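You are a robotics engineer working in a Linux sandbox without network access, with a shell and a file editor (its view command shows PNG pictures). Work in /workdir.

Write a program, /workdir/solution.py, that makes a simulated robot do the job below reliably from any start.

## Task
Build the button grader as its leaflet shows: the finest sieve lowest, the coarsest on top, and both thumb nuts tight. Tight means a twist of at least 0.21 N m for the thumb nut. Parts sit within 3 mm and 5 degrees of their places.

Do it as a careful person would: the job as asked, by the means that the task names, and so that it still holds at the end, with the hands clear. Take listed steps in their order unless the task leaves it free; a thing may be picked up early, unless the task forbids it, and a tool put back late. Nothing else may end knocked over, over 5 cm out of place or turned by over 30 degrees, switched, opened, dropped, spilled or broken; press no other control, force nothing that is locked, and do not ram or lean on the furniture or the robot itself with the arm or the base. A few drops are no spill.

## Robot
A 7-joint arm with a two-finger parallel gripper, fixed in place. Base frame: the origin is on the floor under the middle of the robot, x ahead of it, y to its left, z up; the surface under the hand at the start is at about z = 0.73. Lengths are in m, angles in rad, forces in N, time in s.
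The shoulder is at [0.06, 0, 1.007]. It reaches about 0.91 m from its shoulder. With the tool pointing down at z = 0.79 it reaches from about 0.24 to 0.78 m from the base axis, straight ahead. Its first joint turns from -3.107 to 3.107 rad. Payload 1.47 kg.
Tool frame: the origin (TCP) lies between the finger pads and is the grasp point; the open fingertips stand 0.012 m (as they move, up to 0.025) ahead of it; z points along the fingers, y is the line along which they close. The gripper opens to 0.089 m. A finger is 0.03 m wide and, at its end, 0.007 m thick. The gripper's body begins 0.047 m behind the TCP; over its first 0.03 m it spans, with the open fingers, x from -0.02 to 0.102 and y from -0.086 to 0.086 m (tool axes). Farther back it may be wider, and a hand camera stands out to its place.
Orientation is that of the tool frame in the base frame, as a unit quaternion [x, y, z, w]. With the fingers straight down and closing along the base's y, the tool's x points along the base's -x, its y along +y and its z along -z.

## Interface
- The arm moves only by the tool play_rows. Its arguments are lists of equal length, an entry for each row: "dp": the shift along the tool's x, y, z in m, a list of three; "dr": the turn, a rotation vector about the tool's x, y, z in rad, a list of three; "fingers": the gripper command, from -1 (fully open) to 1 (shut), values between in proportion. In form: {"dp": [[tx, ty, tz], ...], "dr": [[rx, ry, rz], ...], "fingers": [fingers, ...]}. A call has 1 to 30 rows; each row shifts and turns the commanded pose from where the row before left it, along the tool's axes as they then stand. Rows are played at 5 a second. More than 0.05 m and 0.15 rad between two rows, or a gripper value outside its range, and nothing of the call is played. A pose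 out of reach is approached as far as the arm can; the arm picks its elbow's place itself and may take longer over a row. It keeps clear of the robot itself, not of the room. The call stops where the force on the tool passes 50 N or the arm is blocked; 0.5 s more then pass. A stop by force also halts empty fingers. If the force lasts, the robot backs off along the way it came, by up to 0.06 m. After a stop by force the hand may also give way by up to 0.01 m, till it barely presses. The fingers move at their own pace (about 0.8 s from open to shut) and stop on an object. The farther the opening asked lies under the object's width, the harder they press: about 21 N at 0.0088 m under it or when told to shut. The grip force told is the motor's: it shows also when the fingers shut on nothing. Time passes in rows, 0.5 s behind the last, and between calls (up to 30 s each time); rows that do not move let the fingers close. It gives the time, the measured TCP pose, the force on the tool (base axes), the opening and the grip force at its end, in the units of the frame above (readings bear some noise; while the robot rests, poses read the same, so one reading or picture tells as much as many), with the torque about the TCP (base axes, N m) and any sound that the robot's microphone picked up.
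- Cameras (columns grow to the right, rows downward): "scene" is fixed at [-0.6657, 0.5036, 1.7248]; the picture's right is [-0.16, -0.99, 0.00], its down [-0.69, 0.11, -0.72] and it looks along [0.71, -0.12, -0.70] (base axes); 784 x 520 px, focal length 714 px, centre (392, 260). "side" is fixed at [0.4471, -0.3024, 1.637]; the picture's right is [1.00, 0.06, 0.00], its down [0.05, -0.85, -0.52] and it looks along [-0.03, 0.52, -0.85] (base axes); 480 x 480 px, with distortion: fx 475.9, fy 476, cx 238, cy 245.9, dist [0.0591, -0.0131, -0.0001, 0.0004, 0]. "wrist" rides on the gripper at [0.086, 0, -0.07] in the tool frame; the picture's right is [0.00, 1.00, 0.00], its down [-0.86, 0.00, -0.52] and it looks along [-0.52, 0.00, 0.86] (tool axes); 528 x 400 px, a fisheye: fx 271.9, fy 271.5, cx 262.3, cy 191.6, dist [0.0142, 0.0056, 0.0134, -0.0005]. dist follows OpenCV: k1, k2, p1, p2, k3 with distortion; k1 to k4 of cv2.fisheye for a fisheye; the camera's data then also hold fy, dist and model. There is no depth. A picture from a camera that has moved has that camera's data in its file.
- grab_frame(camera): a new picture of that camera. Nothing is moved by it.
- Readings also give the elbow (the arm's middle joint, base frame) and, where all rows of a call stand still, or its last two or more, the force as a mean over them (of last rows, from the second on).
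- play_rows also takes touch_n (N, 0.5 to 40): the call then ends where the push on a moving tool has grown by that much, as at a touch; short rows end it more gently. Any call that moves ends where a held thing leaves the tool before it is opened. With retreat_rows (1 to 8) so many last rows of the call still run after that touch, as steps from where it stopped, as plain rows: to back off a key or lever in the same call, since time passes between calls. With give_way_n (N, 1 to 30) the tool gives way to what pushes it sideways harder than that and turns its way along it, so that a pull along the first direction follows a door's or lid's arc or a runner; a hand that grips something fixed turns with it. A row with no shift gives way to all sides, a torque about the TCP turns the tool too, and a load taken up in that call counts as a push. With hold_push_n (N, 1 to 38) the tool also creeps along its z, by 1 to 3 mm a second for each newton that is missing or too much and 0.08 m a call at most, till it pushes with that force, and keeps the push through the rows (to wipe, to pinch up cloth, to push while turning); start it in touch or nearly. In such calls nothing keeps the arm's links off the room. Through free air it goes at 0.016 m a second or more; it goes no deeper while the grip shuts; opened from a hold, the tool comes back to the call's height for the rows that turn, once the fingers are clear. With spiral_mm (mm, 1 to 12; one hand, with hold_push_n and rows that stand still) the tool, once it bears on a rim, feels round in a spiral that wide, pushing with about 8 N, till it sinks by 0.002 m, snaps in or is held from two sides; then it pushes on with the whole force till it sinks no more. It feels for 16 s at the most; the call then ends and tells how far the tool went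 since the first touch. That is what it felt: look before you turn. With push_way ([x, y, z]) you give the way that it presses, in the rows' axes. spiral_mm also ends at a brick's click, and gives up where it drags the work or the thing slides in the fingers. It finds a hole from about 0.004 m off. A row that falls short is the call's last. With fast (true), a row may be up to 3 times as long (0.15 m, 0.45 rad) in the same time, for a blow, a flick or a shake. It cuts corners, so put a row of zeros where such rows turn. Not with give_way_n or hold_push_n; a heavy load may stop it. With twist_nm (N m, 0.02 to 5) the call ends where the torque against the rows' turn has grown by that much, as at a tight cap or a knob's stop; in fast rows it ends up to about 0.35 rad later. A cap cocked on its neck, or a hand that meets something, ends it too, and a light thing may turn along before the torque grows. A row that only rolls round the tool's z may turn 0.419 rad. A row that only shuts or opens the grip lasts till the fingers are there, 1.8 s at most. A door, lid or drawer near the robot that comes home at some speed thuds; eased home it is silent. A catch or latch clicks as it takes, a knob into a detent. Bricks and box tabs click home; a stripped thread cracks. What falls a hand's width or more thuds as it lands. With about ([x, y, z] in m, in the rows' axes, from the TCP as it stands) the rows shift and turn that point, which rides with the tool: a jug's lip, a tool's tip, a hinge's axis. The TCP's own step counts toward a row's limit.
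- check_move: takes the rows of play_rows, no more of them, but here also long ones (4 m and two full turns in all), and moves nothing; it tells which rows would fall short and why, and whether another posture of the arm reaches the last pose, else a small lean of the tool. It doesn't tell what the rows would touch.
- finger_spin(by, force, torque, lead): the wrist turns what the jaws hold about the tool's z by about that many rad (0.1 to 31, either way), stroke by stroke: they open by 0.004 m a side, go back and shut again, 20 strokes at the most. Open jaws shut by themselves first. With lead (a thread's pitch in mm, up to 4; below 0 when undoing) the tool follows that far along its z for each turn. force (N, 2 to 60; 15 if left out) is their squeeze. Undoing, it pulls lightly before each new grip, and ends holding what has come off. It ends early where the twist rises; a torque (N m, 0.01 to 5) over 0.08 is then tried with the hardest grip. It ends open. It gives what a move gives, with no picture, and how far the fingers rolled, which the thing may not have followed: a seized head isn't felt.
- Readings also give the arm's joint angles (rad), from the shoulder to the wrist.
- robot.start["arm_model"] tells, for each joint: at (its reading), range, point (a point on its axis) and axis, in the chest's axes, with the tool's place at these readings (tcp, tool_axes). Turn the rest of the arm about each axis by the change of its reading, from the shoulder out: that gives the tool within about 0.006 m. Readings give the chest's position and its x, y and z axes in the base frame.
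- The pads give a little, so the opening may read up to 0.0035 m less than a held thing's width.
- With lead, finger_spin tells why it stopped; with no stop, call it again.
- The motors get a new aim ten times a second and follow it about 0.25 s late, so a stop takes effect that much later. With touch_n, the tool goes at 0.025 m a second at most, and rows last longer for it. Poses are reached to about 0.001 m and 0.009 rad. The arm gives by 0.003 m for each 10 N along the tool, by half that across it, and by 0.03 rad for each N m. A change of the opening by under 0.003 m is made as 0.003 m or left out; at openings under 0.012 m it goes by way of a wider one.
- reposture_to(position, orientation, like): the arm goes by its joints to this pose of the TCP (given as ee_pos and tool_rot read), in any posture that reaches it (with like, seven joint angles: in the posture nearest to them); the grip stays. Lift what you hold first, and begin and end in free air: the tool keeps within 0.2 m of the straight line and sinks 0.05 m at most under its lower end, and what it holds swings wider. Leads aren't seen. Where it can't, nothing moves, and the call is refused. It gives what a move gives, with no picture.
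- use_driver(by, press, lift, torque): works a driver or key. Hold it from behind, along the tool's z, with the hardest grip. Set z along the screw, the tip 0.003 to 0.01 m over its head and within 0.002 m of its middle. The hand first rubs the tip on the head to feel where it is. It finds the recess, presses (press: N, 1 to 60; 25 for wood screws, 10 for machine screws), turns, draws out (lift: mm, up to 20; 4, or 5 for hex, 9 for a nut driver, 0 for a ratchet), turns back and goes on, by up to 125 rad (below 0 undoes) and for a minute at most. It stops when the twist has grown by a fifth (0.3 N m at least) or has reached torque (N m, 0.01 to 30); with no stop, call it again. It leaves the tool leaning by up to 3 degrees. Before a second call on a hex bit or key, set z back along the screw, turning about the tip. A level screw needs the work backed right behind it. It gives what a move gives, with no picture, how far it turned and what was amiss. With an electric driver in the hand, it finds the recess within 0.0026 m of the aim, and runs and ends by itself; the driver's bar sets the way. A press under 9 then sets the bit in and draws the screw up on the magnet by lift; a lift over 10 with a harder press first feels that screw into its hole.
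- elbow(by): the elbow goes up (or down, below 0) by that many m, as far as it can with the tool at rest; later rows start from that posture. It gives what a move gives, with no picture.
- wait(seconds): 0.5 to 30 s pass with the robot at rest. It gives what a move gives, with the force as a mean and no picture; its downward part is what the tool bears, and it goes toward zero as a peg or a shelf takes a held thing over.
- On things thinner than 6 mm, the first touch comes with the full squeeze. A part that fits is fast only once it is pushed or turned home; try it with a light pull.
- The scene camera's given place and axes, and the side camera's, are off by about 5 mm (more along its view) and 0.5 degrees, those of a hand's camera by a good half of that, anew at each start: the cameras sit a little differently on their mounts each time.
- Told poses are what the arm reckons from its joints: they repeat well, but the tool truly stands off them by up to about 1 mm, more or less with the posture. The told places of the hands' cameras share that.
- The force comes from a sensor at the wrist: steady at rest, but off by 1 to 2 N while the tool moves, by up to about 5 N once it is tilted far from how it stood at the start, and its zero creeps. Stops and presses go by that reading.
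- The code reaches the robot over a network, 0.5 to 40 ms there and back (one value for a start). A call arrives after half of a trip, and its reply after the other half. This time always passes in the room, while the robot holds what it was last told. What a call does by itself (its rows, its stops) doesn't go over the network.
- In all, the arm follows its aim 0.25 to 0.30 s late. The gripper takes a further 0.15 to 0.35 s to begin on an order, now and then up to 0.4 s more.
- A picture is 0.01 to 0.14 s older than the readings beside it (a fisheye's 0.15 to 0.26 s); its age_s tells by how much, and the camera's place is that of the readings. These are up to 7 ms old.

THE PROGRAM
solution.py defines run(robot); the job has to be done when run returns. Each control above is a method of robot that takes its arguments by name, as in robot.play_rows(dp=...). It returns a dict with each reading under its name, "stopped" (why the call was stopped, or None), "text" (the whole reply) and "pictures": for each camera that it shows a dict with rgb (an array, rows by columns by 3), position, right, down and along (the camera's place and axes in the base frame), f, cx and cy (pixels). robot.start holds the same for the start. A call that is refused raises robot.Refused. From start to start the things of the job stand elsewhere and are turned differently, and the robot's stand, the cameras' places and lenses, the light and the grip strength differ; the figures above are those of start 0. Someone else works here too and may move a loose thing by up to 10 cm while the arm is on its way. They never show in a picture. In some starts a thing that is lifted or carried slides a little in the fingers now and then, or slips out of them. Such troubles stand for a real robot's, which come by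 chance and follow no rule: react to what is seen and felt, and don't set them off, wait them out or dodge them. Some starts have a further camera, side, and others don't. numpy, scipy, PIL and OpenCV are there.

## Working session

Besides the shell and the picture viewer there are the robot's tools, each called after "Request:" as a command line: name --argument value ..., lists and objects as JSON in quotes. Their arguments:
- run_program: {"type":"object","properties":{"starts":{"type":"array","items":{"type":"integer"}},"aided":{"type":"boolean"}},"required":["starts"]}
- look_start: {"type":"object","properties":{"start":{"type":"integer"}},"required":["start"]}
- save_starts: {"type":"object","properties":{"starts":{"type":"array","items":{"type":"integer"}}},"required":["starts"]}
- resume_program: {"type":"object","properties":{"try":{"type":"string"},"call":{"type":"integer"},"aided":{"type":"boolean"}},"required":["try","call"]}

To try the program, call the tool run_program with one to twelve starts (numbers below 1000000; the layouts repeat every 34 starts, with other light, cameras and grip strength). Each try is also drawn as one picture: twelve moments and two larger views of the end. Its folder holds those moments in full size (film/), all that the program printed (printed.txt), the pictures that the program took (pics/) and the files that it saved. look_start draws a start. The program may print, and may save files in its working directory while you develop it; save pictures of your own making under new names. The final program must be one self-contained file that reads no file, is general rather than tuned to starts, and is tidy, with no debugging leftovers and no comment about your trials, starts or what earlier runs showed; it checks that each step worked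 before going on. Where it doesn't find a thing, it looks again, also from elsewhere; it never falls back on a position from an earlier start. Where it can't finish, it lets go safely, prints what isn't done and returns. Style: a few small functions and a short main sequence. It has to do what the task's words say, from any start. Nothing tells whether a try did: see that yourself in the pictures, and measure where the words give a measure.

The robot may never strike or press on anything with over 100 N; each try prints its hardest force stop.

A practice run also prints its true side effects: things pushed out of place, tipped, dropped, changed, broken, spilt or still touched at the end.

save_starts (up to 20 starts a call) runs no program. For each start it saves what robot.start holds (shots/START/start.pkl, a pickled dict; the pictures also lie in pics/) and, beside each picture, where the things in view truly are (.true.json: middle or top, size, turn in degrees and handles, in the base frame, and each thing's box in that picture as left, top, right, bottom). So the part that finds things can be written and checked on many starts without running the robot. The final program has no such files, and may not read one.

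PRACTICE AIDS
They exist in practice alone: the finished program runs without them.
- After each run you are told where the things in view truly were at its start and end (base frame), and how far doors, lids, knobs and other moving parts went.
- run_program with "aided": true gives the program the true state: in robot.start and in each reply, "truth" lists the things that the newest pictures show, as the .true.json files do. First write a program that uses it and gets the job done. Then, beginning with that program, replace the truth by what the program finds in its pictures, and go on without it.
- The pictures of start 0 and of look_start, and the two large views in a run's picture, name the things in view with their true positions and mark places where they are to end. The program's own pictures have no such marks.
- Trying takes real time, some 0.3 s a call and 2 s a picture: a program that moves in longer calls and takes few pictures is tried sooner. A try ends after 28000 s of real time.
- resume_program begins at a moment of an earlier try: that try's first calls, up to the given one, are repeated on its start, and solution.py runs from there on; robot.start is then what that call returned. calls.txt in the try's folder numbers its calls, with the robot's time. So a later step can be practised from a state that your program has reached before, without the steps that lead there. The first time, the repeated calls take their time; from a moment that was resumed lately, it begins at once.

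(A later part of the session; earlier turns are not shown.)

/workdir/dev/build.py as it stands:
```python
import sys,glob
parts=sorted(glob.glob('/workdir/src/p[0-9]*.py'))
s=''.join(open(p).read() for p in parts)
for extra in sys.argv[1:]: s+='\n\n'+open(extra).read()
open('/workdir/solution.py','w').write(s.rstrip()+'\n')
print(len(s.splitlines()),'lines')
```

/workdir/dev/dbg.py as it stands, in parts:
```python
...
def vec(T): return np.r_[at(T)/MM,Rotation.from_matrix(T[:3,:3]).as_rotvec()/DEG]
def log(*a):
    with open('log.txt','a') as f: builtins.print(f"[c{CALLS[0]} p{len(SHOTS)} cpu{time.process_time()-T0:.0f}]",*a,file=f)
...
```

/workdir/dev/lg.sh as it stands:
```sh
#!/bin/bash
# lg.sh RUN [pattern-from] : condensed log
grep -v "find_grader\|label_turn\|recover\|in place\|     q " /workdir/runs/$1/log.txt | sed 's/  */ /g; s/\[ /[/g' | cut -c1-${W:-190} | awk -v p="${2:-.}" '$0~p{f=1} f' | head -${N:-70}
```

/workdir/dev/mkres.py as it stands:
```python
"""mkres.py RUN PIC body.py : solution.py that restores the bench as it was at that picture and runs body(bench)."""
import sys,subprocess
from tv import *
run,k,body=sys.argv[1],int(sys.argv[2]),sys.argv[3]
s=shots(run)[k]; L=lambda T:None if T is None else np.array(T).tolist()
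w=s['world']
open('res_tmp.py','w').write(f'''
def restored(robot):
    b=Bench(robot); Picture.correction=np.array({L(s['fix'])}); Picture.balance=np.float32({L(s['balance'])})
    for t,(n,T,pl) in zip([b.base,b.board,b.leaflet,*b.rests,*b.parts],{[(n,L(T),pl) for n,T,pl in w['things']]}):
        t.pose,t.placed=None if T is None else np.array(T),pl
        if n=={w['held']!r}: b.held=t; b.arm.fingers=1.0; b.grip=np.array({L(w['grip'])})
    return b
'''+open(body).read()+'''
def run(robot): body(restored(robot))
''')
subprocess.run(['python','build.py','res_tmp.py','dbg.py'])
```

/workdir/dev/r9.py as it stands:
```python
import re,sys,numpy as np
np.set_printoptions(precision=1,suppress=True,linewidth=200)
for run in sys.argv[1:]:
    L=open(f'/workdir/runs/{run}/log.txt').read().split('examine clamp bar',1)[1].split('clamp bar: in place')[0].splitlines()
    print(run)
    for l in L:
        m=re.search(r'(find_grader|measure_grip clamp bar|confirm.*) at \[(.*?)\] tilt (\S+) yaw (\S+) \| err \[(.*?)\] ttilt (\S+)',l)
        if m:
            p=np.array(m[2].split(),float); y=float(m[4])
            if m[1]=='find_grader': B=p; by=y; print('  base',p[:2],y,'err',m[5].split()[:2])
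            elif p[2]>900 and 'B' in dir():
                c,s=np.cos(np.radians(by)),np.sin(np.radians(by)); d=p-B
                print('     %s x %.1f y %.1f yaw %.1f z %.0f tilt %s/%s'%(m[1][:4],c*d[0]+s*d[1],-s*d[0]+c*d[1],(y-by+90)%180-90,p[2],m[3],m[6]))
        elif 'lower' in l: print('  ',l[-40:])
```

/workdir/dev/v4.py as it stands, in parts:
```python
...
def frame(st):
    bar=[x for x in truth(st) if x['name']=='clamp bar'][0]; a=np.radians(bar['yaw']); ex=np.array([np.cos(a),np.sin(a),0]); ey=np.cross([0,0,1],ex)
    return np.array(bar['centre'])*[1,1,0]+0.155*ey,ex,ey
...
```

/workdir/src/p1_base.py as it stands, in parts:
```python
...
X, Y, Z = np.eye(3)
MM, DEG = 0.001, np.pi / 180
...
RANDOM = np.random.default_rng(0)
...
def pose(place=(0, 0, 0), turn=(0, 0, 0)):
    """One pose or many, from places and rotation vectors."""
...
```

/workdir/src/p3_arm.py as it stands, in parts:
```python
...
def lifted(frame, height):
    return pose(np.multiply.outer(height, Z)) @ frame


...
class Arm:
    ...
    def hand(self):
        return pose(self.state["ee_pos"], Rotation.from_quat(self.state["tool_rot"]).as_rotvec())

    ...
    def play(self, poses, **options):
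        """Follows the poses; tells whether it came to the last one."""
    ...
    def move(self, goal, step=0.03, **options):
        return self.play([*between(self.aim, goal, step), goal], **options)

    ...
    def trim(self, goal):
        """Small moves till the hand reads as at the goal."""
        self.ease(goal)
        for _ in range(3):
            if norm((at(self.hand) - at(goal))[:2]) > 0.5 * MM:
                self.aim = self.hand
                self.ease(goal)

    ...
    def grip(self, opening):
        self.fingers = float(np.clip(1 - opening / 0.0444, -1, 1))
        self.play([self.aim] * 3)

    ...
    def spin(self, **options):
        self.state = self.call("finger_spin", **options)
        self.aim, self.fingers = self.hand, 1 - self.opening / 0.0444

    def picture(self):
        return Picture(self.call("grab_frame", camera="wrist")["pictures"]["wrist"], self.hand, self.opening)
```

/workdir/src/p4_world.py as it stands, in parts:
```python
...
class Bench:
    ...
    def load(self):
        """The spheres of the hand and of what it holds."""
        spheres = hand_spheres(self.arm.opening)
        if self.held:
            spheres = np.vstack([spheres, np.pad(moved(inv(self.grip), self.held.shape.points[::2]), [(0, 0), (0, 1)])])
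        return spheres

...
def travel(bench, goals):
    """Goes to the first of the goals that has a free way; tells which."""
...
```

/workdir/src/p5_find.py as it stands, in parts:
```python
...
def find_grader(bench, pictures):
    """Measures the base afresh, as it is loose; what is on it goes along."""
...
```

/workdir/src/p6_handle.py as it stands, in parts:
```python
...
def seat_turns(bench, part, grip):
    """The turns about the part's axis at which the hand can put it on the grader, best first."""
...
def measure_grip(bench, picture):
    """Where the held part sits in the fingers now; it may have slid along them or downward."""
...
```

```bash
cd /workdir/dev; python r9.py 026_start106 026_start134 026_start123 026_start60 026_start105 026_start116 026_start124 026_start111 | cut -c1-80; N=22 ./lg.sh 026_start123 "examine clamp bar"
```

```text
026_start106
  base [425.4 353.7] -45.0 err ['1.4', '-0.3']
     meas x 0.2 y 0.2 yaw 0.3 z 961 tilt 0.3/0
     meas x 2.1 y 0.6 yaw 0.2 z 960 tilt 1.3/0
     meas x -0.1 y -0.1 yaw 0.2 z 963 tilt 0.4/1
     meas x 1.1 y 0.4 yaw -0.2 z 963 tilt 0.1/1
     meas x -0.1 y 0.1 yaw 0.1 z 936 tilt 0.6/0
     meas x -1.6 y 1.3 yaw 0.0 z 962 tilt 0.2/1
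     meas x 1.4 y -0.6 yaw 0.0 z 936 tilt 0.4/0
     meas x 3.2 y 0.5 yaw 0.0 z 962 tilt 0.7/0
     meas x -3.0 y -0.5 yaw 0.0 z 961 tilt 0.1/0
     meas x 0.8 y 1.7 yaw 0.1 z 961 tilt 0.3/0
     meas x -1.1 y -1.3 yaw 0.0 z 936 tilt 0.6/1
     meas x -2.2 y 2.9 yaw -0.1 z 962 tilt 0.2/0
     meas x 0.8 y -2.3 yaw 0.4 z 961 tilt 0.3/0
   ower TROUBLE it doesn't go onto its seat
     meas x -0.2 y -85.2 yaw 0.4 z 971 tilt 0.1/0
  base [424.8 353.5] -45.0 err ['0.8', '-0.5']
   [c513 p115 cpu87] lower 
  base [424.7 353.5] -45.2 err ['0.7', '-0.5']
     conf x 1.0 y 0.6 yaw 0.2 z 917 tilt 0.0/0
026_start134
     meas x -1.5 y -84.4 yaw 0.4 z 973 tilt 0.4/0
  base [424.4 355.9] -44.7 err ['0.4', '1.9']
     meas x 0.8 y -0.1 yaw -0.2 z 962 tilt 0.5/1
     meas x 1.6 y 0.7 yaw -0.1 z 962 tilt 0.1/1
     meas x -1.5 y 0.6 yaw 0.4 z 962 tilt 0.2/1
     meas x 1.0 y 1.4 yaw -0.1 z 962 tilt 0.1/1
     meas x -0.2 y -0.4 yaw -0.1 z 936 tilt 0.1/1
     meas x -0.3 y 1.5 yaw -0.1 z 961 tilt 0.1/1
     meas x 0.1 y -0.6 yaw -0.2 z 933 tilt 0.9/5
     meas x 0.8 y 0.3 yaw 0.8 z 966 tilt 0.2/4
     meas x -1.0 y -0.7 yaw 0.0 z 963 tilt 0.4/3
     meas x 0.9 y 1.1 yaw 0.9 z 960 tilt 1.1/3
     meas x -0.9 y -2.7 yaw -0.4 z 963 tilt 0.5/2
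     meas x -0.7 y 1.1 yaw 1.0 z 962 tilt 0.4/2
     meas x 1.5 y -2.1 yaw -0.4 z 961 tilt 1.6/2
   ower TROUBLE it doesn't go onto its seat
     meas x -0.0 y -85.7 yaw -0.1 z 974 tilt 0.5/1
  base [424.1 355.3] -45.0 err ['0.1', '1.3']
     meas x -0.4 y 0.8 yaw -0.1 z 932 tilt 1.4/5
     meas x 0.4 y -0.6 yaw 0.3 z 964 tilt 0.7/4
     meas x -0.2 y 0.6 yaw 0.0 z 918 tilt 0.2/0
   [c454 p99 cpu67] lower 
  base [424.2 355.1] -45.2 err ['0.2', '1.1']
     conf x -0.5 y 0.8 yaw 0.2 z 918 tilt 0.0/0
026_start123
     meas x -48.1 y -85.9 yaw 0.2 z 973 tilt 0.2/0
  base [389.9 389.6] -45.3 err ['0.9', '0.6']
     meas x -0.1 y 0.2 yaw 0.4 z 961 tilt 0.4/1
     meas x 0.1 y -0.1 yaw 0.3 z 931 tilt 1.8/3
     meas x -0.9 y 0.2 yaw -0.1 z 962 tilt 1.0/1
     meas x 0.2 y 1.3 yaw 0.3 z 961 tilt 0.2/0
     meas x 1.1 y -0.1 yaw 0.0 z 934 tilt 0.6/5
     meas x 0.8 y 1.7 yaw -0.4 z 964 tilt 0.2/4
     meas x 0.9 y -1.0 yaw 0.3 z 958 tilt 0.6/4
     meas x 2.1 y 0.6 yaw 0.0 z 961 tilt 0.5/4
     meas x 0.6 y 0.7 yaw 0.0 z 965 tilt 0.9/4
     meas x 0.5 y 2.1 yaw -0.2 z 962 tilt 0.7/4
     meas x 1.2 y -3.2 yaw -0.2 z 963 tilt 0.9/4
   1] lower TROUBLE something is in the way
     meas x -0.3 y -85.2 yaw 0.1 z 974 tilt 0.1/0
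  base [389.  388.5] -46.3 err ['1.', '0.5']
   [c405 p90 cpu63] lower 
  base [388.5 388. ] -46.0 err ['0.5', '0.']
     conf x -0.9 y 0.7 yaw 0.0 z 918 tilt 0.0/0
026_start60
     meas x 152.3 y -81.5 yaw 0.7 z 974 tilt 0.3/0
  base [495.9 282.7] -44.9 err ['0.9', '-0.3']
   [c405 p95 cpu89] lower 
  base [495.1 282.7] -45.2 err ['0.1', '-0.3']
     conf x 0.5 y 0.8 yaw 0.1 z 918 tilt 0.0/0
026_start105
     meas x -50.3 y -84.7 yaw -0.1 z 973 tilt 0.2/0
  base [460.1 318.3] -45.0 err ['0.1', '0.3']
   [c316 p79 cpu61] lower 
  base [460.1 318. ] -45.0 err ['0.1', '0.']
     conf x 0.2 y 0.5 yaw 0.1 z 917 tilt 0.0/0
026_start116
     meas x -1.2 y -85.9 yaw 0.0 z 974 tilt 0.3/0
  base [459.3 318.6] -45.0 err ['-0.7', '0.6']
   [c322 p79 cpu60] lower 
  base [459.1 318.5] -45.1 err ['-0.9', '0.5']
     conf x 1.1 y 0.5 yaw -0.2 z 918 tilt 0.0/0
026_start124
     meas x -97.9 y -85.0 yaw -0.1 z 974 tilt 0.4/0
  base [390.5 389.3] -45.4 err ['1.5', '0.3']
     meas x 0.4 y -0.5 yaw -0.3 z 961 tilt 0.5/0
     meas x 1.1 y 0.4 yaw 0.1 z 961 tilt 0.5/0
     meas x -1.2 y -0.2 yaw 0.3 z 960 tilt 0.3/1
     meas x 0.3 y 1.3 yaw 0.2 z 961 tilt 0.4/0
     meas x 0.1 y -0.8 yaw -0.3 z 932 tilt 2.6/5
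     meas x -0.8 y 1.1 yaw -0.6 z 962 tilt 1.7/3
   [c402 p92 cpu69] lower 
  base [389.4 388.9] -45.1 err ['0.4', '-0.1']
     conf x 0.6 y 0.1 yaw 0.2 z 919 tilt 0.0/0
026_start111
     meas x -0.6 y -84.1 yaw 0.2 z 973 tilt 0.3/0
  base [389.2 389.7] -45.4 err ['0.2', '0.7']
   [c371 p91 cpu100] lower 
  base [389.7 389.7] -45.2 err ['0.7', '0.7']
     conf x -0.6 y -0.0 yaw 0.1 z 918 tilt 0.0/0
[c294 p71 cpu58] examine clamp bar at [279.7 279.8 757.7] tilt 0.0 yaw -45.1 | err [0.7 0.8 -0.3] ttilt 0 tyaw -45.0
[c301 p72 cpu58] play 5 stop: None pos [279.1 279.2 778.4] F [-0.3 -0.2 1.1] Mz 0.010 w 45.5 t 469.1 
[c302 p72 cpu58] close_on clamp bar at [279.2 279.1 758.3] tilt 0.3 yaw -45.0 | err [0.2 0.1 0.3] ttilt 0 tyaw -45.0 part-in-hand [-0.3 0. 20.3] lean 0.0 w 26.0 hand lean 0
[c304 p73 cpu59] measure_grip clamp bar at [279.6 278.9 798.7] tilt 0.4 yaw -44.9 | err [0.6 -0.1 0.7] ttilt 0 tyaw -45.0 part-in-hand [-0.5 0. 19.5] lean 0.2 w 26.0
[c307 p74 cpu59] measure_grip clamp bar at [329.4 328.7 973.2] tilt 0.2 yaw -45.0 | err [0.4 -0.3 1.2] ttilt 0 tyaw -45.0 part-in-hand [-0.4 -0. 19.6] lean 0.2 w 26.0
[c312 p74 cpu59] play 3 stop: row 3: TOUCH pos [389.8 390.4 980.5] F [-0.6 -0.6 -0.9] Mz 0.060 w 26.0 t 485.8 
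[c313 p75 cpu60] measure_grip clamp bar at [390. 389.8 961.2] tilt 0.4 yaw -44.9 | err [-0. -0.2 1.2] ttilt 1 tyaw -45.0 part-in-hand [-0.4 -0.3 19.3] lean 0.2 w 26.0
[c317 p75 cpu60] play 3 stop: row 11: TOUCH pos [390.2 389.3 955.7] F [-0.3 -0.2 -0.6] Mz 0.020 w 26.0 t 491.6 
[c318 p75 cpu60] play stop: None pos [390.2 389.6 954.5] F [-1.9 -1.1 5.3] Mz 0.000 w 26.0 t 496.2 
[c319 p75 cpu60] play stop: None pos [390. 389.8 951.4] F [-4.3 -2.3 7.6] Mz -0.010 w 26.0 t 500.7 
[c320 p76 cpu60] measure_grip clamp bar at [389.9 389.4 931.3] tilt 1.8 yaw -45.0 | err [-0.1 0.4 0.3] ttilt 3 tyaw -45.0 part-in-hand [-0. -0.2 20.1] lean 1.3 w 26.0
[c323 p76 cpu60] play 3 stop: row 3: TOUCH pos [389.5 390.6 981.2] F [-0.2 0. -0.6] Mz 0.020 w 26.0 t 505.2 
[c324 p77 cpu60] measure_grip clamp bar at [389.4 390.4 962.1] tilt 1.0 yaw -45.4 | err [0.4 -0.6 1.1] ttilt 1 tyaw -45.0 part-in-hand [-0.4 -0.1 19.1] lean 1.8 w 26.0
[c328 p77 cpu60] play 3 stop: row 3: TOUCH pos [391.4 390.3 980.2] F [0.3 0. 0.6] Mz 0.000 w 26.0 t 509.4 
[c329 p78 cpu60] measure_grip clamp bar at [391. 390.4 961. ] tilt 0.2 yaw -45.0 | err [-0. -0.6 1. ] ttilt 0 tyaw -45.0 part-in-hand [-0.4 -0.3 19.2] lean 1.9 w 26.0
[c335 p78 cpu60] play 3 stop: row 12: TOUCH pos [389.7 389.2 955.2] F [-0.2 0. -0.4] Mz 0.020 w 26.0 t 517.2 
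[c336 p78 cpu60] play stop: None pos [390. 389.6 954.3] F [-0.7 -1. 4.1] Mz 0.100 w 26.0 t 521.8 
[c337 p78 cpu60] play stop: None pos [390.4 389.5 947.9] F [-0.2 -2.6 8.7] Mz 0.070 w 26.0 t 526.4 
[c338 p79 cpu60] measure_grip clamp bar at [390.6 388.7 933.6] tilt 0.6 yaw -45.3 | err [0.6 -1.3 5.6] ttilt 5 tyaw -45.0 part-in-hand [-1.4 -0.5 14.2] lean 2.3 w 26.0
[c344 p79 cpu60] play 3 stop: row 3: TOUCH pos [390.9 390.8 977.1] F [0.2 -0.9 -1. ] Mz -0.020 w 26.0 t 533.7 
[c345 p80 cpu60] measure_grip clamp bar at [391.7 390.2 964.1] tilt 0.2 yaw -45.7 | err [1.7 -0.8 6.1] ttilt 4 tyaw -46.0 part-in-hand [-1.4 0.3 13. ] lean 2.2 w 26.0
[c348 p80 cpu60] play 3 stop: row 3: TOUCH pos [389.2 388.9 971.9] F [0.8 -0.2 -1.2] Mz 0.040 w 26.0 t 536.9 
```

```bash
cd /workdir/dev; cat > b1.py <<'E'
def wiggle(arm,force,radius,turns=3,roll=0.0):
    share=np.r_[np.linspace(0,1,27),.6,.3,0]; angle=np.linspace(0,turns*2*np.pi,30)
    rows=pose(radius*share[:,None]*np.stack([np.cos(angle),np.sin(angle),0*angle],1))@arm.aim@spin(roll*np.sin(angle*2.4))
    arm.play(rows,hold_push_n=force,push_way=(-Z@arm.aim[:3,:3]).tolist()); arm.aim=arm.hand
def body(b):
    arm,part=b.arm,b.held; B0=b.base.pose.copy()
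    turn=seat_turns(b,part,b.grip)[0]
    def remeasure():
        travel(b,[b.base.pose@pose([0,-0.085,part.entry+0.014])@part.seat@spin(turn)@b.grip])
        p=arm.picture(); measure_grip(b,p); find_grader(b,[p])
    remeasure()
    rim=part.entry
    for x,y,yaw in [(0,0,0),(.9,0,0),(-.9,0,0),(0,.9,0),(0,-.9,0),(0,0,.6),(0,0,-.6),(2,0,0),(-1.5,1.5,0),(0,-2,0),(1,1.5,.4),(-2,-1,-.4)]:
        seat=b.base.pose@part.seat@spin(turn)
        goal=lifted(seat@pose([x*MM,y*MM,0],Z*yaw*DEG),rim+4*MM)@b.grip
        now=lambda:vec(inv(seat)@arm.hand@inv(b.grip)).round(1).tolist()
        arm.trim(goal)
        log('TRY',x,y,yaw,'before',now())
        arm.move(lifted(arm.aim,-rim-7*MM),0.003,touch_n=3); log('   TOUCH',now(),arm.state['moment'])
        for k in range(3):
            if now()[2]>2.5:
                wiggle(arm,3,3*MM if now()[2]>38 else 1.2*MM,3,0.3*DEG); log('   WIGGLE',now(),arm.state['moment'],arm.state['ft_force'])
        p=arm.picture(); log('   TRUE',[(x['centre'],x['yaw'],x.get('tilt')) for x in p.truth if x['name'] in('clamp bar','grader base')])
        arm.move(lifted(arm.aim,goal[2,3]+0.01-arm.aim[2,3]),0.005)
        remeasure()
E
python mkres.py 022_start11 83 b1.py
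```

```text
1276 lines
```

Request:
resume_program --try "022_start11" --call 353 --aided true

```text
start 11: the program ran to its end; ended at 848 s after 126 calls; force stops 0; side effects: grader bar is still touched; picture: runs/027_start11/film.png
truly, at the start (base frame, m): catch pan middle [0.69, -0.056, 0.752], turned -43.0 degrees; blue sieve middle [0.302, 0.408, 0.753], turned 141.0 degrees; green sieve middle [0.679, 0.276, 0.753], turned -45.0 degrees; yellow sieve middle [0.322, 0.633, 0.753], turned -45.0 degrees; orange sieve middle [0.517, 0.128, 0.753], turned 5.0 degrees; red sieve middle [0.417, 0.537, 0.753], turned -45.0 degrees; sieve cover middle [0.183, 0.548, 0.753], turned 62.0 degrees; clamp bar middle [0.421, 0.279, 0.758], turned -45.0 degrees; spacer collar middle [0.759, 0.045, 0.747], turned 16.0 degrees; spacer collar middle [0.826, 0.264, 0.742], turned -162.0 degrees; thumb nut middle [0.649, 0.156, 0.749], turned 52.0 degrees; thumb nut middle [0.706, 0.063, 0.749], turned 118.0 degrees
truly, at the end (base frame, m): catch pan middle [0.531, 0.39, 0.769], turned 49.0 degrees; blue sieve middle [0.532, 0.39, 0.79], turned -46.0 degrees; green sieve middle [0.532, 0.389, 0.811], turned -46.0 degrees; yellow sieve middle [0.531, 0.389, 0.832], turned -45.0 degrees; orange sieve middle [0.53, 0.39, 0.853], turned -45.0 degrees; red sieve middle [0.53, 0.39, 0.874], turned -45.0 degrees; sieve cover middle [0.53, 0.389, 0.895], turned 32.0 degrees; clamp bar middle [0.47, 0.329, 0.973], turned -45.0 degrees; spacer collar middle [0.759, 0.045, 0.747], turned 16.0 degrees; spacer collar middle [0.826, 0.264, 0.742], turned -161.0 degrees; thumb nut middle [0.649, 0.156, 0.749], turned 52.0 degrees; thumb nut middle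 [0.707, 0.063, 0.749], turned 118.0 degrees; grader base middle [0.531, 0.389, 0.846], turned -45.0 degrees; grader board middle [0.495, 0.354, 0.74], turned -45.0 degrees; button grader leaflet middle [0.666, 0.626, 0.863], turned -56.0 degrees
placed 7 calls 126 pics 25 cpu 12 t 847.6
```

```bash
cd /workdir/dev; grep " find_grader at\|TRY\|WIGGLE\|  TOUCH\|TRUE\|Trace\|TROUB" ../runs/027_start11/log.txt | sed 's/  */ /g; s/^\[[^]]*\]//' | cut -c1-130
```

```text
 find_grader at [531.3 389.3 739. ] tilt 0.0 yaw -44.7 | err [ 1.3 0.3 -107. ] ttilt 0 tyaw -45.0
 TRY 0 0 0 before [0.5, 0.0, 47.3, -0.0, 0.0, 0.1]
 TOUCH [0.4, 0.7, 44.6, -0.1, 0.1, 0.1] [0.02, 0.02, -0.02]
 WIGGLE [0.5, -0.4, 26.2, 0.1, 0.1, -0.5] [-0.1, 0.04, -0.17] [-2.4, -2.7, -1.8]
 WIGGLE [-0.4, -0.5, 18.1, -0.1, -0.6, -0.4] [-0.25, -0.02, 0.01] [-4.6, -3.1, 2.8]
 WIGGLE [-0.1, -0.5, 17.9, -0.2, -0.5, -0.5] [-0.22, -0.06, 0.0] [-4.0, -2.7, 2.3]
 TRUE [([0.531, 0.39, 0.934], -45.0, 1), ([0.53, 0.389, 0.846], -45.0, 0)]
 find_grader at [530.8 389.6 739. ] tilt 0.0 yaw -44.9 | err [ 0.8 0.6 -107. ] ttilt 0 tyaw -45.0
 TRY 0.9 0 0 before [0.7, -0.2, 47.5, 0.0, -0.0, -0.3]
 TOUCH [0.9, -0.0, 1.1, 0.0, -0.0, -0.3] [-0.03, 0.05, -0.03]
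 TRUE [([0.531, 0.389, 0.917], -45.0, 0), ([0.53, 0.389, 0.846], -45.0, 0)]
 find_grader at [530.9 389.1 739. ] tilt 0.0 yaw -44.9 | err [ 0.9 0.1 -107. ] ttilt 0 tyaw -45.0
 TRY -0.9 0 0 before [-0.9, 0.2, 47.0, 0.2, -0.1, -0.1]
 TOUCH [-0.7, 0.3, 18.9, 0.2, -0.1, -0.1] [-0.03, 0.0, -0.01]
 WIGGLE [-0.7, -0.5, 18.9, -0.2, -0.1, 0.0] [-0.02, 0.05, -0.01] [-0.3, -2.5, 2.1]
 WIGGLE [-0.9, -0.1, 18.9, -0.1, 0.0, -0.6] [0.16, 0.16, 0.04] [0.5, -1.1, 1.9]
 WIGGLE [-0.9, -0.3, 18.8, -0.1, 0.0, -0.7] [0.02, 0.08, 0.15] [0.0, -2.8, 2.4]
 TRUE [([0.53, 0.39, 0.935], -45.0, 0), ([0.53, 0.389, 0.846], -45.0, 0)]
 find_grader at [530.9 389.3 739. ] tilt 0.0 yaw -45.0 | err [ 0.9 0.3 -107. ] ttilt 0 tyaw -45.0
 TRY 0 0.9 0 before [0.2, 0.9, 46.7, -0.3, 0.2, -0.5]
 TOUCH [-0.4, 0.9, 43.3, -0.3, 0.2, -0.3] [0.02, 0.06, 0.03]
 WIGGLE [-0.4, -0.4, 14.8, -0.1, 0.0, -0.6] [-0.03, 0.02, 0.08] [-0.9, -1.1, -2.5]
 WIGGLE [-0.3, -0.2, 1.0, -0.1, 0.0, -0.5] [0.02, -0.01, 0.13] [-0.6, -0.9, 1.4]
 TRUE [([0.53, 0.39, 0.917], -45.0, 0), ([0.531, 0.389, 0.846], -45.0, 0)]
 find_grader at [531.2 389.1 739. ] tilt 0.0 yaw -44.9 | err [ 0.2 0.1 -107. ] ttilt 0 tyaw -45.0
 TRY 0 -0.9 0 before [0.2, -0.9, 46.4, -0.0, 0.1, -0.0]
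 TOUCH [0.5, -1.4, 1.7, -0.0, -0.0, -0.0] [0.02, 0.01, -0.01]
 TRUE [([0.531, 0.388, 0.917], -45.0, 0), ([0.531, 0.389, 0.846], -45.0, 0)]
 find_grader at [530.3 388.9 739. ] tilt 0.0 yaw -45.1 | err [ -0.7 -0.1 -107. ] ttilt 0 tyaw -45.0
 TRY 0 0 0.6 before [0.0, 0.1, 47.5, 0.0, 0.4, 0.6]
 TOUCH [-0.4, 0.2, 2.4, -0.1, 0.5, 0.6] [0.02, 0.01, -0.02]
 TRUE [([0.53, 0.39, 0.918], -45.0, 1), ([0.531, 0.389, 0.846], -45.0, 0)]
 find_grader at [530.9 388.7 739. ] tilt 0.0 yaw -44.9 | err [ -0.1 -0.3 -107. ] ttilt 0 tyaw -45.0
 TRY 0 0 -0.6 before [0.3, -0.2, 47.0, 0.1, -0.4, -0.8]
 TOUCH [-0.5, -0.1, 18.8, 0.1, -0.5, -0.7] [0.06, 0.01, 0.0]
 WIGGLE [-0.2, 0.0, 1.2, 0.2, -0.4, -0.7] [-0.2, -0.12, 0.02] [0.3, -0.7, 1.5]
 TRUE [([0.53, 0.39, 0.917], -46.0, 0), ([0.531, 0.389, 0.846], -45.0, 0)]
 find_grader at [530.6 389.2 739. ] tilt 0.0 yaw -45.0 | err [ -0.4 0.2 -107. ] ttilt 0 tyaw -45.0
 TRY 2 0 0 before [2.0, 0.1, 47.6, 0.2, 0.1, -0.2]
 TOUCH [1.9, 0.4, 44.2, 0.1, 0.0, -0.2] [0.05, 0.07, -0.02]
 WIGGLE [1.0, -0.5, 9.3, 0.1, 0.0, -0.2] [0.04, 0.08, 0.01] [-1.6, 1.4, -3.0]
 WIGGLE [1.2, -0.6, 1.1, -0.2, 0.2, -0.1] [-0.01, 0.09, 0.02] [-2.6, 0.1, 1.6]
 TRUE [([0.531, 0.388, 0.917], -45.0, 0), ([0.531, 0.389, 0.846], -45.0, 0)]
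 find_grader at [531. 388.9 739. ] tilt 0.0 yaw -45.0 | err [ 0. -0.1 -107. ] ttilt 0 tyaw -45.0
 TRY -1.5 1.5 0 before [-1.5, 1.6, 46.6, -0.4, 0.1, 0.1]
 TOUCH [-1.5, 2.4, 44.3, -0.2, 0.1, 0.1] [0.0, 0.03, -0.04]
 WIGGLE [-0.1, 0.6, 19.3, -0.4, 0.1, -0.0] [-0.01, 0.09, -0.04] [-1.8, -3.2, -0.4]
 WIGGLE [-0.4, 0.6, 19.2, -0.4, 0.1, -0.1] [-0.01, 0.08, 0.26] [-1.4, -3.6, 1.0]
 WIGGLE [-0.7, 0.7, 19.3, -0.2, 0.1, -0.2] [-0.01, 0.09, 0.15] [-0.8, -3.7, 1.5]
 TRUE [([0.531, 0.391, 0.935], -45.0, 0), ([0.531, 0.389, 0.846], -45.0, 0)]
 find_grader at [531. 389.4 739. ] tilt 0.0 yaw -45.0 | err [ 0. 0.4 -107. ] ttilt 0 tyaw -45.0
 TRY 0 -2 0 before [-0.3, -1.8, 48.1, -0.1, 0.1, -0.2]
 TOUCH [0.2, -1.4, 32.6, -0.1, 0.1, -0.2] [0.06, 0.0, 0.01]
 WIGGLE [-0.9, -1.0, 17.6, -0.1, -0.7, -0.4] [-0.16, -0.23, 0.09] [0.8, 0.6, 1.9]
 WIGGLE [-0.8, -1.0, 17.1, -0.1, -0.4, -0.5] [-0.16, -0.22, 0.1] [0.9, 1.0, 1.6]
 WIGGLE [-0.3, -1.3, 16.9, -0.2, -0.5, -0.5] [-0.16, -0.25, 0.1] [1.1, 0.9, 1.6]
 TRUE [([0.53, 0.389, 0.933], -45.0, 2), ([0.531, 0.389, 0.846], -45.0, 0)]
 find_grader at [530.9 389. 739. ] tilt 0.0 yaw -45.1 | err [ -0.1 0. -107. ] ttilt 0 tyaw -45.0
 TRY 1 1.5 0.4 before [0.1, 1.4, 47.7, 0.4, 0.1, 0.6]
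 TOUCH [0.1, 1.4, 43.5, 0.2, 0.0, 0.6] [0.02, 0.03, -0.02]
 WIGGLE [1.2, 0.6, 26.4, -0.1, -0.1, 0.2] [-0.06, 0.02, -0.17] [-2.5, -3.2, -1.7]
 WIGGLE [-0.1, 0.7, 18.8, -0.0, 0.3, 0.2] [0.1, 0.27, -0.04] [-3.9, -4.0, 2.1]
 WIGGLE [-0.0, 0.9, 18.8, -0.2, 0.2, 0.0] [-0.02, 0.05, -0.03] [-4.5, -4.0, 1.8]
 TRUE [([0.531, 0.39, 0.935], -45.0, 0), ([0.531, 0.389, 0.846], -45.0, 0)]
 find_grader at [530.9 389.1 739. ] tilt 0.0 yaw -45.1 | err [ -0.1 0.1 -107. ] ttilt 0 tyaw -45.0
 TRY -2 -1 -0.4 before [-1.7, -1.1, 47.7, -0.2, 0.2, -0.4]
 TOUCH [-1.9, -0.6, 44.5, -0.2, 0.2, -0.4] [0.03, -0.02, -0.03]
 WIGGLE [-0.5, -0.8, 24.1, -0.1, 0.0, -0.3] [0.06, -0.06, 0.02] [2.1, -1.9, -1.8]
 WIGGLE [-0.6, -0.5, 19.3, 0.3, 0.2, -0.5] [0.09, -0.02, 0.01] [2.2, -1.5, 1.2]
 WIGGLE [-0.7, -0.5, 19.3, -0.0, 0.2, -0.8] [0.13, -0.02, 0.32] [4.5, -1.0, 0.2]
 TRUE [([0.53, 0.39, 0.935], -46.0, 0), ([0.531, 0.389, 0.846], -45.0, 0)]
 find_grader at [530.9 389.3 739. ] tilt 0.0 yaw -45.0 | err [ -0.1 0.3 -107. ] ttilt 0 tyaw -45.0
```

```bash
cd /workdir/dev; cat > b1.py <<'E'
def body(b):
    arm,part=b.arm,b.held; B0=b.base.pose.copy()
    turn=seat_turns(b,part,b.grip)[0]
    def remeasure():
        travel(b,[b.base.pose@pose([0,-0.085,part.entry+0.014])@part.seat@spin(turn)@b.grip])
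        p=arm.picture(); measure_grip(b,p); find_grader(b,[p])
    def truth():
        p=arm.picture(); log('   TRUE',[(x['centre'],x['yaw'],x.get('tilt')) for x in p.truth if x['name'] in('clamp bar','grader base')]); return [x for x in p.truth if x['name']=='clamp bar'][0]
    remeasure()
    rim=part.entry
    for n,(x,y,yaw) in enumerate([(0,1.2,0),(0,1.2,0),(-1.2,0,0),(-1.2,0,0),(0,-1.2,0),(0,-1.2,0),(1.2,0,0),(1.2,0,0),(0,0,.9),(0,0,.9),(.8,.8,-.6),(.8,.8,-.6)]):
        seat=b.base.pose@part.seat@spin(turn)
        goal=lifted(seat,rim+4*MM)@b.grip
        now=lambda:vec(inv(seat)@arm.hand@inv(b.grip)).round(1).tolist()
        F=lambda:((np.array(arm.state['ft_force'])-F0)@seat[:3,:3]).round(1).tolist()+[round(arm.state['moment'][2],2)]
        arm.trim(goal); arm.play([arm.aim]*2); F0=np.array(arm.state['ft_force'])
        arm.move(lifted(arm.aim,-0.014),0.003,touch_n=3)
        if now()[2]>38: log('MISS'); arm.move(lifted(arm.aim,0.02),0.005); remeasure(); continue
        arm.move(lifted(seat@pose([x*MM,y*MM,0],Z*yaw*DEG),rim-14*MM)@b.grip); arm.play([arm.aim]*2)
        log('TRY',x,y,yaw,'before',now(),F())
        arm.move(lifted(arm.aim,-rim+11*MM),0.003,touch_n=3); arm.play([arm.aim]*2); log('   TOUCH',now(),F())
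        if now()[2]>4 and n%2:
            arm.grip(0.031); z=truth()['centre'][2]
            arm.move(lifted(arm.aim,z+0.0198-arm.aim[2,3]),0.005); arm.grip(0)
        elif now()[2]>4:
            for k in range(4):
                arm.play([lifted(arm.aim,1.5*MM)]); arm.play([arm.aim]*6,give_way_n=1); arm.aim=arm.hand; arm.play([arm.aim]*2); log('   GAVE',now(),F())
                arm.move(lifted(arm.aim,-now()[2]*MM-3*MM),0.003,touch_n=3); arm.play([arm.aim]*2); log('   TOUCH',now(),F())
                if now()[2]<4: break
        arm.move(lifted(arm.aim,goal[2,3]+0.01-arm.aim[2,3]),0.005)
        remeasure()
E
python mkres.py 022_start11 83 b1.py
```

```text
1282 lines
```

Request:
resume_program --try "022_start11" --call 353 --aided true

```text
start 11: the program ran to its end; ended at 858 s after 247 calls; force stops 0; side effects: grader bar is still touched; picture: runs/028_start11/film.png
truly, at the start (base frame, m): catch pan middle [0.69, -0.056, 0.752], turned -43.0 degrees; blue sieve middle [0.302, 0.408, 0.753], turned 141.0 degrees; green sieve middle [0.679, 0.276, 0.753], turned -45.0 degrees; yellow sieve middle [0.322, 0.633, 0.753], turned -45.0 degrees; orange sieve middle [0.517, 0.128, 0.753], turned 5.0 degrees; red sieve middle [0.417, 0.537, 0.753], turned -45.0 degrees; sieve cover middle [0.183, 0.548, 0.753], turned 62.0 degrees; clamp bar middle [0.421, 0.279, 0.758], turned -45.0 degrees; spacer collar middle [0.759, 0.045, 0.747], turned 16.0 degrees; spacer collar middle [0.826, 0.264, 0.742], turned -162.0 degrees; thumb nut middle [0.649, 0.156, 0.749], turned 52.0 degrees; thumb nut middle [0.706, 0.063, 0.749], turned 118.0 degrees
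truly, at the end (base frame, m): catch pan middle [0.531, 0.39, 0.769], turned 49.0 degrees; blue sieve middle [0.531, 0.389, 0.79], turned -46.0 degrees; green sieve middle [0.531, 0.389, 0.811], turned -46.0 degrees; yellow sieve middle [0.531, 0.389, 0.832], turned -45.0 degrees; orange sieve middle [0.53, 0.39, 0.853], turned -45.0 degrees; red sieve middle [0.53, 0.39, 0.874], turned -45.0 degrees; sieve cover middle [0.53, 0.389, 0.895], turned 32.0 degrees; clamp bar middle [0.469, 0.331, 0.972], turned -45.0 degrees; spacer collar middle [0.759, 0.045, 0.747], turned 17.0 degrees; spacer collar middle [0.826, 0.264, 0.742], turned -162.0 degrees; thumb nut middle [0.649, 0.156, 0.749], turned 53.0 degrees; thumb nut middle [0.707, 0.063, 0.749], turned 118.0 degrees; grader base middle [0.531, 0.389, 0.846], turned -45.0 degrees; grader board middle [0.495, 0.354, 0.74], turned -45.0 degrees; button grader leaflet middle [0.666, 0.626, 0.863], turned -56.0 degrees
placed 7 calls 247 pics 18 cpu 13 t 858.0
```

```bash
cd /workdir/dev; grep "MISS\|TRY\|GAVE\|  TOUCH\|TRUE\|Trace\|TROUB" ../runs/028_start11/log.txt | sed 's/  */ /g; s/^\[[^]]*\]//' | cut -c1-130
```

```text
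 MISS
 TRY 0 1.2 0 before [-0.0, 0.5, 29.1, -0.3, -0.2, -0.2] [-0.6, -4.2, 1.4, -0.07]
 TOUCH [-0.3, 0.4, 28.2, -0.3, -0.1, -0.2] [-0.5, -4.5, 0.2, -0.06]
 TRUE [([0.531, 0.389, 0.917], -45.0, 0), ([0.53, 0.389, 0.846], -45.0, 0)]
 TRY -1.2 0 0 before [-1.2, -0.3, 28.8, -0.3, 0.1, -0.2] [2.6, -0.4, -0.4, -0.02]
 TOUCH [-1.1, -0.6, 27.6, -0.2, 0.1, -0.2] [0.4, -0.1, 0.6, -0.02]
 GAVE [-1.2, -0.6, 28.7, -0.2, 0.1, -0.2] [0.4, 0.1, 0.6, -0.03]
 TOUCH [-1.3, -0.4, 19.1, -0.2, -0.1, -0.2] [0.2, -0.1, 1.9, -0.03]
 GAVE [-1.2, -0.3, 20.2, -0.2, 0.1, -0.2] [0.4, -0.1, 0.3, -0.01]
 TOUCH [-1.4, -0.8, 19.0, -0.2, -0.1, -0.2] [0.4, 0.3, 1.8, 0.0]
 GAVE [-0.9, -0.8, 20.5, -0.2, 0.1, -0.2] [0.4, 0.2, 0.3, -0.02]
 TOUCH [-1.2, -0.5, 19.2, -0.2, 0.1, -0.2] [-0.1, 0.1, 0.8, -0.02]
 GAVE [-1.2, -0.4, 20.3, -0.2, 0.1, -0.2] [2.6, -0.4, -0.5, -0.02]
 TOUCH [-1.1, -0.1, 18.9, -0.2, 0.1, -0.2] [0.5, -0.1, 1.9, -0.02]
 MISS
 TRY 0 -1.2 0 before [0.4, -1.0, 29.5, -0.1, 0.1, 0.1] [0.1, -0.1, 0.3, -0.02]
 TOUCH [0.2, -1.0, 0.9, 0.0, -0.2, 0.0] [-0.1, 0.1, 2.0, -0.03]
 TRY 0 -1.2 0 before [-0.4, -1.1, 29.5, 0.1, -0.1, -0.0] [-0.2, 2.5, 1.0, -0.04]
 TOUCH [-0.3, -1.0, 19.4, 0.3, -0.2, -0.0] [0.5, 2.5, 0.2, -0.08]
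 TRUE [([0.529, 0.389, 0.935], -45.0, 0), ([0.53, 0.389, 0.846], -45.0, 0)]
 TRY 1.2 0 0 before [0.4, -0.0, 29.5, 0.1, 0.0, -0.1] [-0.3, -0.1, 0.2, -0.01]
 TOUCH [0.4, 0.0, 19.0, 0.0, 0.1, -0.1] [-0.4, 0.1, 2.1, -0.01]
 GAVE [0.7, -0.0, 20.5, 0.1, 0.0, -0.1] [-0.0, 0.1, 0.4, -0.01]
 TOUCH [0.4, 0.1, 18.9, 0.1, 0.0, -0.1] [-0.1, 0.1, 2.1, 0.02]
 GAVE [0.7, 0.2, 20.3, 0.1, 0.0, -0.1] [0.4, 0.2, 0.3, -0.01]
 TOUCH [0.6, 0.6, 19.0, 0.1, 0.0, -0.1] [0.0, -0.3, 2.5, 0.01]
 GAVE [0.4, 0.3, 20.3, 0.1, 0.0, -0.1] [-0.1, -0.0, 0.2, -0.01]
 TOUCH [0.4, 0.3, 18.9, 0.1, 0.0, -0.1] [-0.3, -0.3, 1.9, 0.0]
 GAVE [0.7, 0.4, 20.5, 0.1, 0.0, -0.1] [0.1, 0.0, 0.3, -0.01]
 TOUCH [0.4, 0.1, 18.9, 0.2, 0.0, -0.1] [-1.2, 0.4, 2.1, -0.05]
 TRY 1.2 0 0 before [1.1, 0.3, 29.4, -0.3, 0.3, 0.3] [-0.7, 0.3, -0.1, 0.0]
 TOUCH [1.0, 0.5, 19.1, -0.3, 0.2, 0.2] [-0.1, -0.5, -0.1, -0.05]
 TRUE [([0.532, 0.389, 0.935], -45.0, 1), ([0.53, 0.389, 0.846], -45.0, 0)]
 TRY 0 0 0.9 before [0.2, -0.5, 28.5, -0.1, 0.3, 0.7] [-0.1, -0.4, -1.3, -0.27]
 TOUCH [0.2, -0.3, 22.8, -0.1, 0.3, 0.7] [-0.5, -0.8, -0.9, -0.24]
 GAVE [0.4, -0.3, 24.7, -0.2, 0.1, 0.7] [-0.2, -0.2, -0.7, -0.23]
 TOUCH [-0.0, -0.3, 20.1, -0.2, 0.1, 0.8] [-0.2, -0.6, -1.2, -0.28]
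 GAVE [0.3, -0.2, 21.6, -0.2, 0.1, 0.8] [0.0, -0.6, -0.1, -0.28]
 TOUCH [0.4, -0.3, 19.2, -0.1, -0.0, 0.8] [-0.3, -0.4, 1.5, -0.27]
 GAVE [0.1, -0.2, 21.2, -0.3, 0.1, 0.8] [0.2, -2.8, -0.2, -0.26]
 TOUCH [0.2, -0.3, 19.6, -0.2, 0.1, 0.8] [-0.1, -0.1, -0.9, -0.25]
 GAVE [0.3, -0.3, 21.1, -0.2, 0.1, 0.8] [-0.1, -0.4, -1.0, -0.24]
 TOUCH [0.3, -0.5, 19.2, -0.2, 0.1, 0.8] [1.0, -1.4, 0.2, -0.26]
 TRY 0 0 0.9 before [0.1, 0.0, 28.3, 0.1, -0.3, 0.7] [-0.0, 0.1, -0.3, -0.11]
 TOUCH [0.3, -0.0, 19.2, 0.1, -0.3, 0.7] [-0.0, 0.3, -0.4, -0.1]
 TRUE [([0.53, 0.389, 0.935], -44.0, 1), ([0.53, 0.389, 0.846], -45.0, 0)]
 TRY 0.8 0.8 -0.6 before [0.2, 0.2, 28.6, -0.1, 0.0, -0.5] [-0.4, -2.3, -0.6, 0.16]
 TOUCH [0.5, 0.2, 28.2, -0.3, 0.1, -0.6] [0.1, -1.3, 0.5, 0.09]
 GAVE [-0.1, 0.5, 29.4, -0.4, -0.1, -0.5] [-0.5, -2.3, -0.5, 0.16]
 TOUCH [0.1, 0.4, 28.6, -0.3, 0.1, -0.7] [0.1, -1.5, 0.5, 0.1]
 GAVE [0.2, 0.8, 29.0, -0.4, 0.0, -0.3] [-0.1, -3.2, -0.7, 0.22]
 TOUCH [0.1, 0.3, 25.1, -0.3, 0.1, -0.7] [-0.0, -1.0, 0.4, 0.05]
 GAVE [0.6, 0.6, 26.6, -0.3, 0.1, -0.6] [0.1, -2.0, -0.5, 0.11]
 TOUCH [0.1, 0.4, 20.3, -0.3, -0.3, -0.7] [0.3, -1.4, -0.5, 0.09]
 GAVE [0.4, 0.4, 21.2, -0.2, -0.3, -0.9] [0.2, -1.5, -0.1, 0.1]
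 TOUCH [0.3, 0.4, 20.7, -0.2, -0.1, -0.7] [-0.7, -2.3, -0.2, 0.13]
 TRY 0.8 0.8 -0.6 before [0.7, 0.2, 29.7, 0.1, 0.1, -0.2] [-0.4, -2.4, 0.2, 0.16]
 TOUCH [0.6, 0.6, 28.3, -0.1, 0.1, 0.0] [0.6, -2.5, -0.4, 0.1]
 TRUE [([0.53, 0.389, 0.917], -45.0, 0), ([0.531, 0.389, 0.846], -45.0, 0)]
```

```bash
cd /workdir/dev; cat > s1.py <<'E'
from tw import *
P=load('027_start11')
ims=[]
for p in P:
    x=[x for x in p.truth if x['name']=='clamp bar'][0]
    if x['centre'][2]<0.94:
        im=p.lens['rgb'][:,:,::-1]
        a=cv2.resize(im[45:115,228:298],None,fx=5,fy=5,interpolation=cv2.INTER_CUBIC); b=cv2.resize(im[312:352,228:298],None,fx=5,fy=5,interpolation=cv2.INTER_CUBIC)
        cv2.putText(a,str(x['centre']),(5,15),0,.5,(0,0,255)); ims.append(np.vstack([a,b]))
cv2.imwrite('a.png',np.vstack([np.hstack(ims[:4]),np.hstack(ims[4:8])]))
E
python s1.py
```

```text
(no output)
```

View /workdir/dev/a.png

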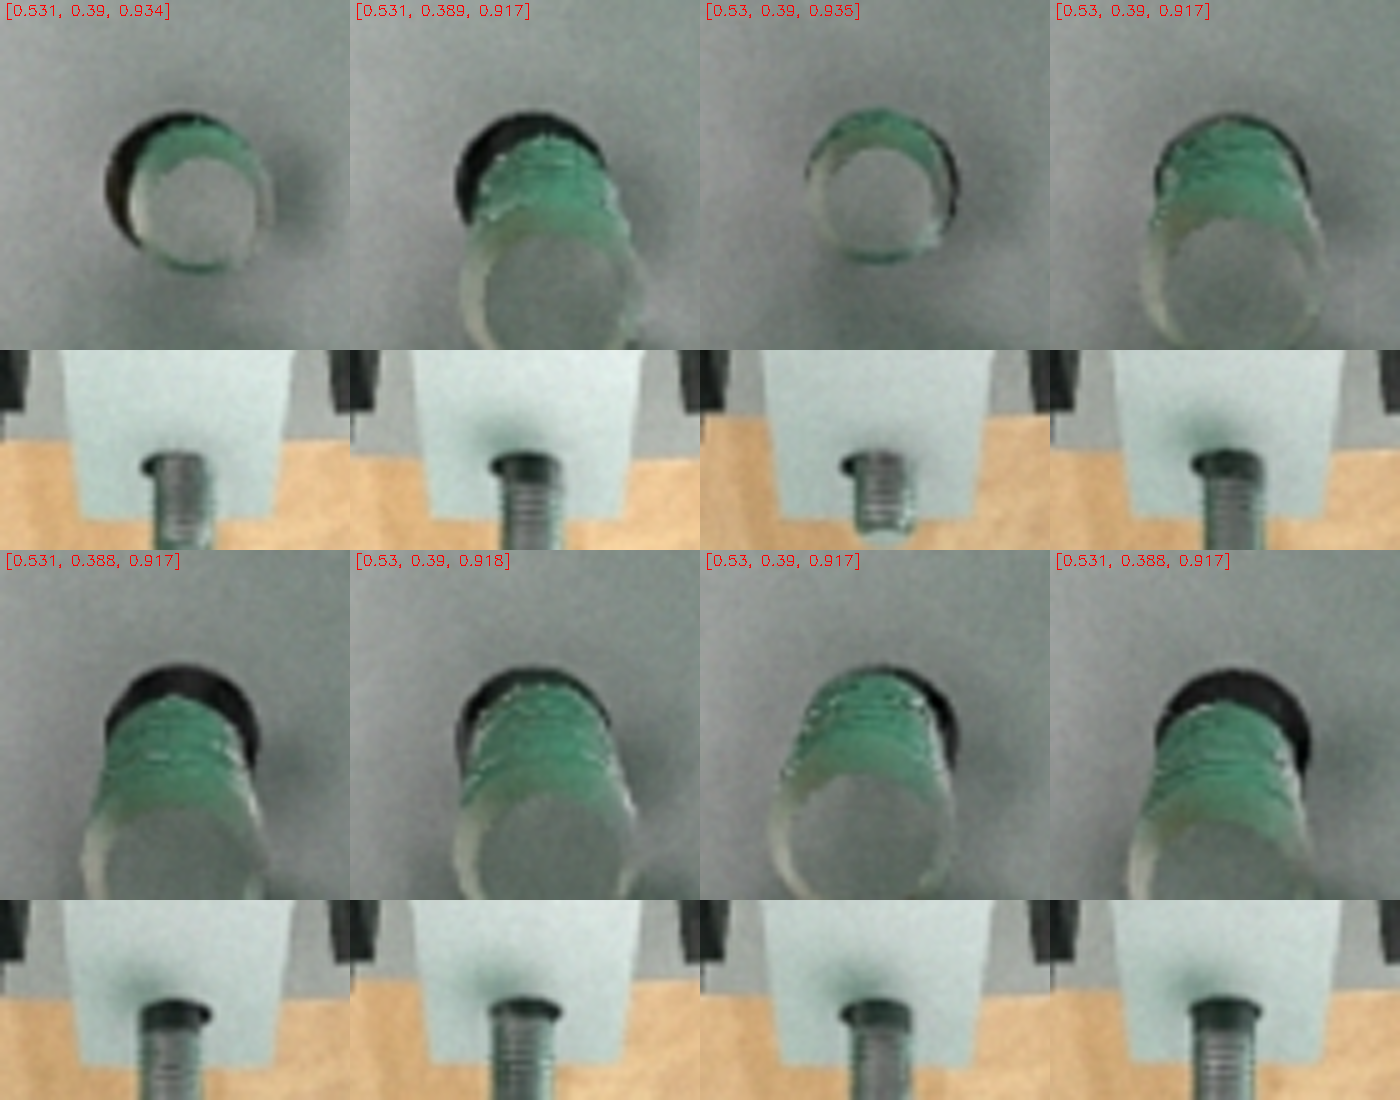

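```bash
cd /workdir/dev; cat > b1.py <<'E'
def wrench(arm): return np.r_[arm.state["ft_force"][:2],arm.state["moment"][2]/0.074]
def shifted(frame,step): return pose([*step[:2],0])@frame@spin(-step[2]/0.074)
def body(b):
    arm,part=b.arm,b.held; B0=b.base.pose.copy()
    turn=seat_turns(b,part,b.grip)[0]
    def remeasure():
        travel(b,[b.base.pose@pose([0,-0.085,part.entry+0.014])@part.seat@spin(turn)@b.grip])
        p=arm.picture(); measure_grip(b,p); find_grader(b,[p])
    remeasure()
    rim=part.entry
    for n,(x,y,yaw) in enumerate([(0,1.2,0),(0,1.2,0),(-1.2,0,0),(-1.2,0,0),(0,-1.2,0),(0,-1.2,0),(1.2,0,0),(1.2,0,0),(0,0,.9),(0,0,-.9),(.8,.8,-.6),(.8,-.8,.6),(2,0,0),(0,2,0),(-1.5,-1.5,0.5),(0,0,1.3)]):
        seat=b.base.pose@part.seat@spin(turn)
        goal=lifted(seat@pose([x*MM,y*MM,0],Z*yaw*DEG),rim+4*MM)@b.grip
        now=lambda:vec(inv(seat)@arm.hand@inv(b.grip)).round(1).tolist()
        arm.trim(goal); arm.play([arm.aim]*2); zero=wrench(arm)
        arm.move(lifted(arm.aim,-rim-7*MM),0.003,touch_n=3); log('TRY',x,y,yaw,now())
        for k in range(2):
            if now()[2]>38:
                share=np.linspace(0,1,30); angle=share*6*np.pi
                rows=pose(3*MM*share[:,None]*np.stack([np.cos(angle),np.sin(angle),0*angle],1))@arm.aim@spin(0.4*DEG*np.sin(angle*2.4))
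                arm.play(rows,hold_push_n=3,push_way=(-Z@arm.aim[:3,:3]).tolist()); arm.aim=arm.hand; log('   WIGGLE',now())
        for k in range(25):
            if not 2.5<now()[2]<40: break
            arm.play([shifted(lifted(arm.aim,2*MM),RANDOM.normal(size=3)*[.4,.4,.25]*MM)]*3)
            push=wrench(arm)-zero
            arm.aim_=shifted(arm.hand,np.clip(push*0.25,-.6,.6)*MM)
            arm.play([arm.aim_]*2)
            arm.move(lifted(arm.aim,-now()[2]*MM-3*MM),0.003,touch_n=3); log('   PECK',k,push.round(1).tolist(),now())
        arm.move(lifted(arm.aim,goal[2,3]+0.01-arm.aim[2,3]),0.005)
        remeasure()
E
python mkres.py 022_start11 83 b1.py
```

```text
1281 lines
```

Request:
resume_program --try "022_start11" --call 353 --aided true

```text
start 11: the program ran to its end; ended at 1130 s after 413 calls; force stops 0; side effects: grader bar is still touched; picture: runs/029_start11/film.png
truly, at the start (base frame, m): catch pan middle [0.69, -0.056, 0.752], turned -43.0 degrees; blue sieve middle [0.302, 0.408, 0.753], turned 141.0 degrees; green sieve middle [0.679, 0.276, 0.753], turned -45.0 degrees; yellow sieve middle [0.322, 0.633, 0.753], turned -45.0 degrees; orange sieve middle [0.517, 0.128, 0.753], turned 5.0 degrees; red sieve middle [0.417, 0.537, 0.753], turned -45.0 degrees; sieve cover middle [0.183, 0.548, 0.753], turned 62.0 degrees; clamp bar middle [0.421, 0.279, 0.758], turned -45.0 degrees; spacer collar middle [0.759, 0.045, 0.747], turned 16.0 degrees; spacer collar middle [0.826, 0.264, 0.742], turned -162.0 degrees; thumb nut middle [0.649, 0.156, 0.749], turned 52.0 degrees; thumb nut middle [0.706, 0.063, 0.749], turned 118.0 degrees
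truly, at the end (base frame, m): catch pan middle [0.532, 0.39, 0.769], turned 49.0 degrees; blue sieve middle [0.533, 0.39, 0.79], turned -46.0 degrees; green sieve middle [0.533, 0.389, 0.811], turned -46.0 degrees; yellow sieve middle [0.532, 0.389, 0.832], turned -45.0 degrees; orange sieve middle [0.531, 0.39, 0.853], turned -45.0 degrees; red sieve middle [0.531, 0.39, 0.874], turned -45.0 degrees; sieve cover middle [0.532, 0.39, 0.895], turned 32.0 degrees; clamp bar middle [0.472, 0.33, 0.972], turned -45.0 degrees; spacer collar middle [0.76, 0.045, 0.747], turned 16.0 degrees; spacer collar middle [0.827, 0.264, 0.742], turned -160.0 degrees; thumb nut middle [0.65, 0.156, 0.749], turned 52.0 degrees; thumb nut middle [0.707, 0.063, 0.749], turned 118.0 degrees; grader base middle [0.532, 0.389, 0.846], turned -45.0 degrees; grader board middle [0.496, 0.354, 0.74], turned -45.0 degrees; button grader leaflet middle [0.666, 0.626, 0.863], turned -56.0 degrees
placed 7 calls 413 pics 17 cpu 16 t 1130.3
```

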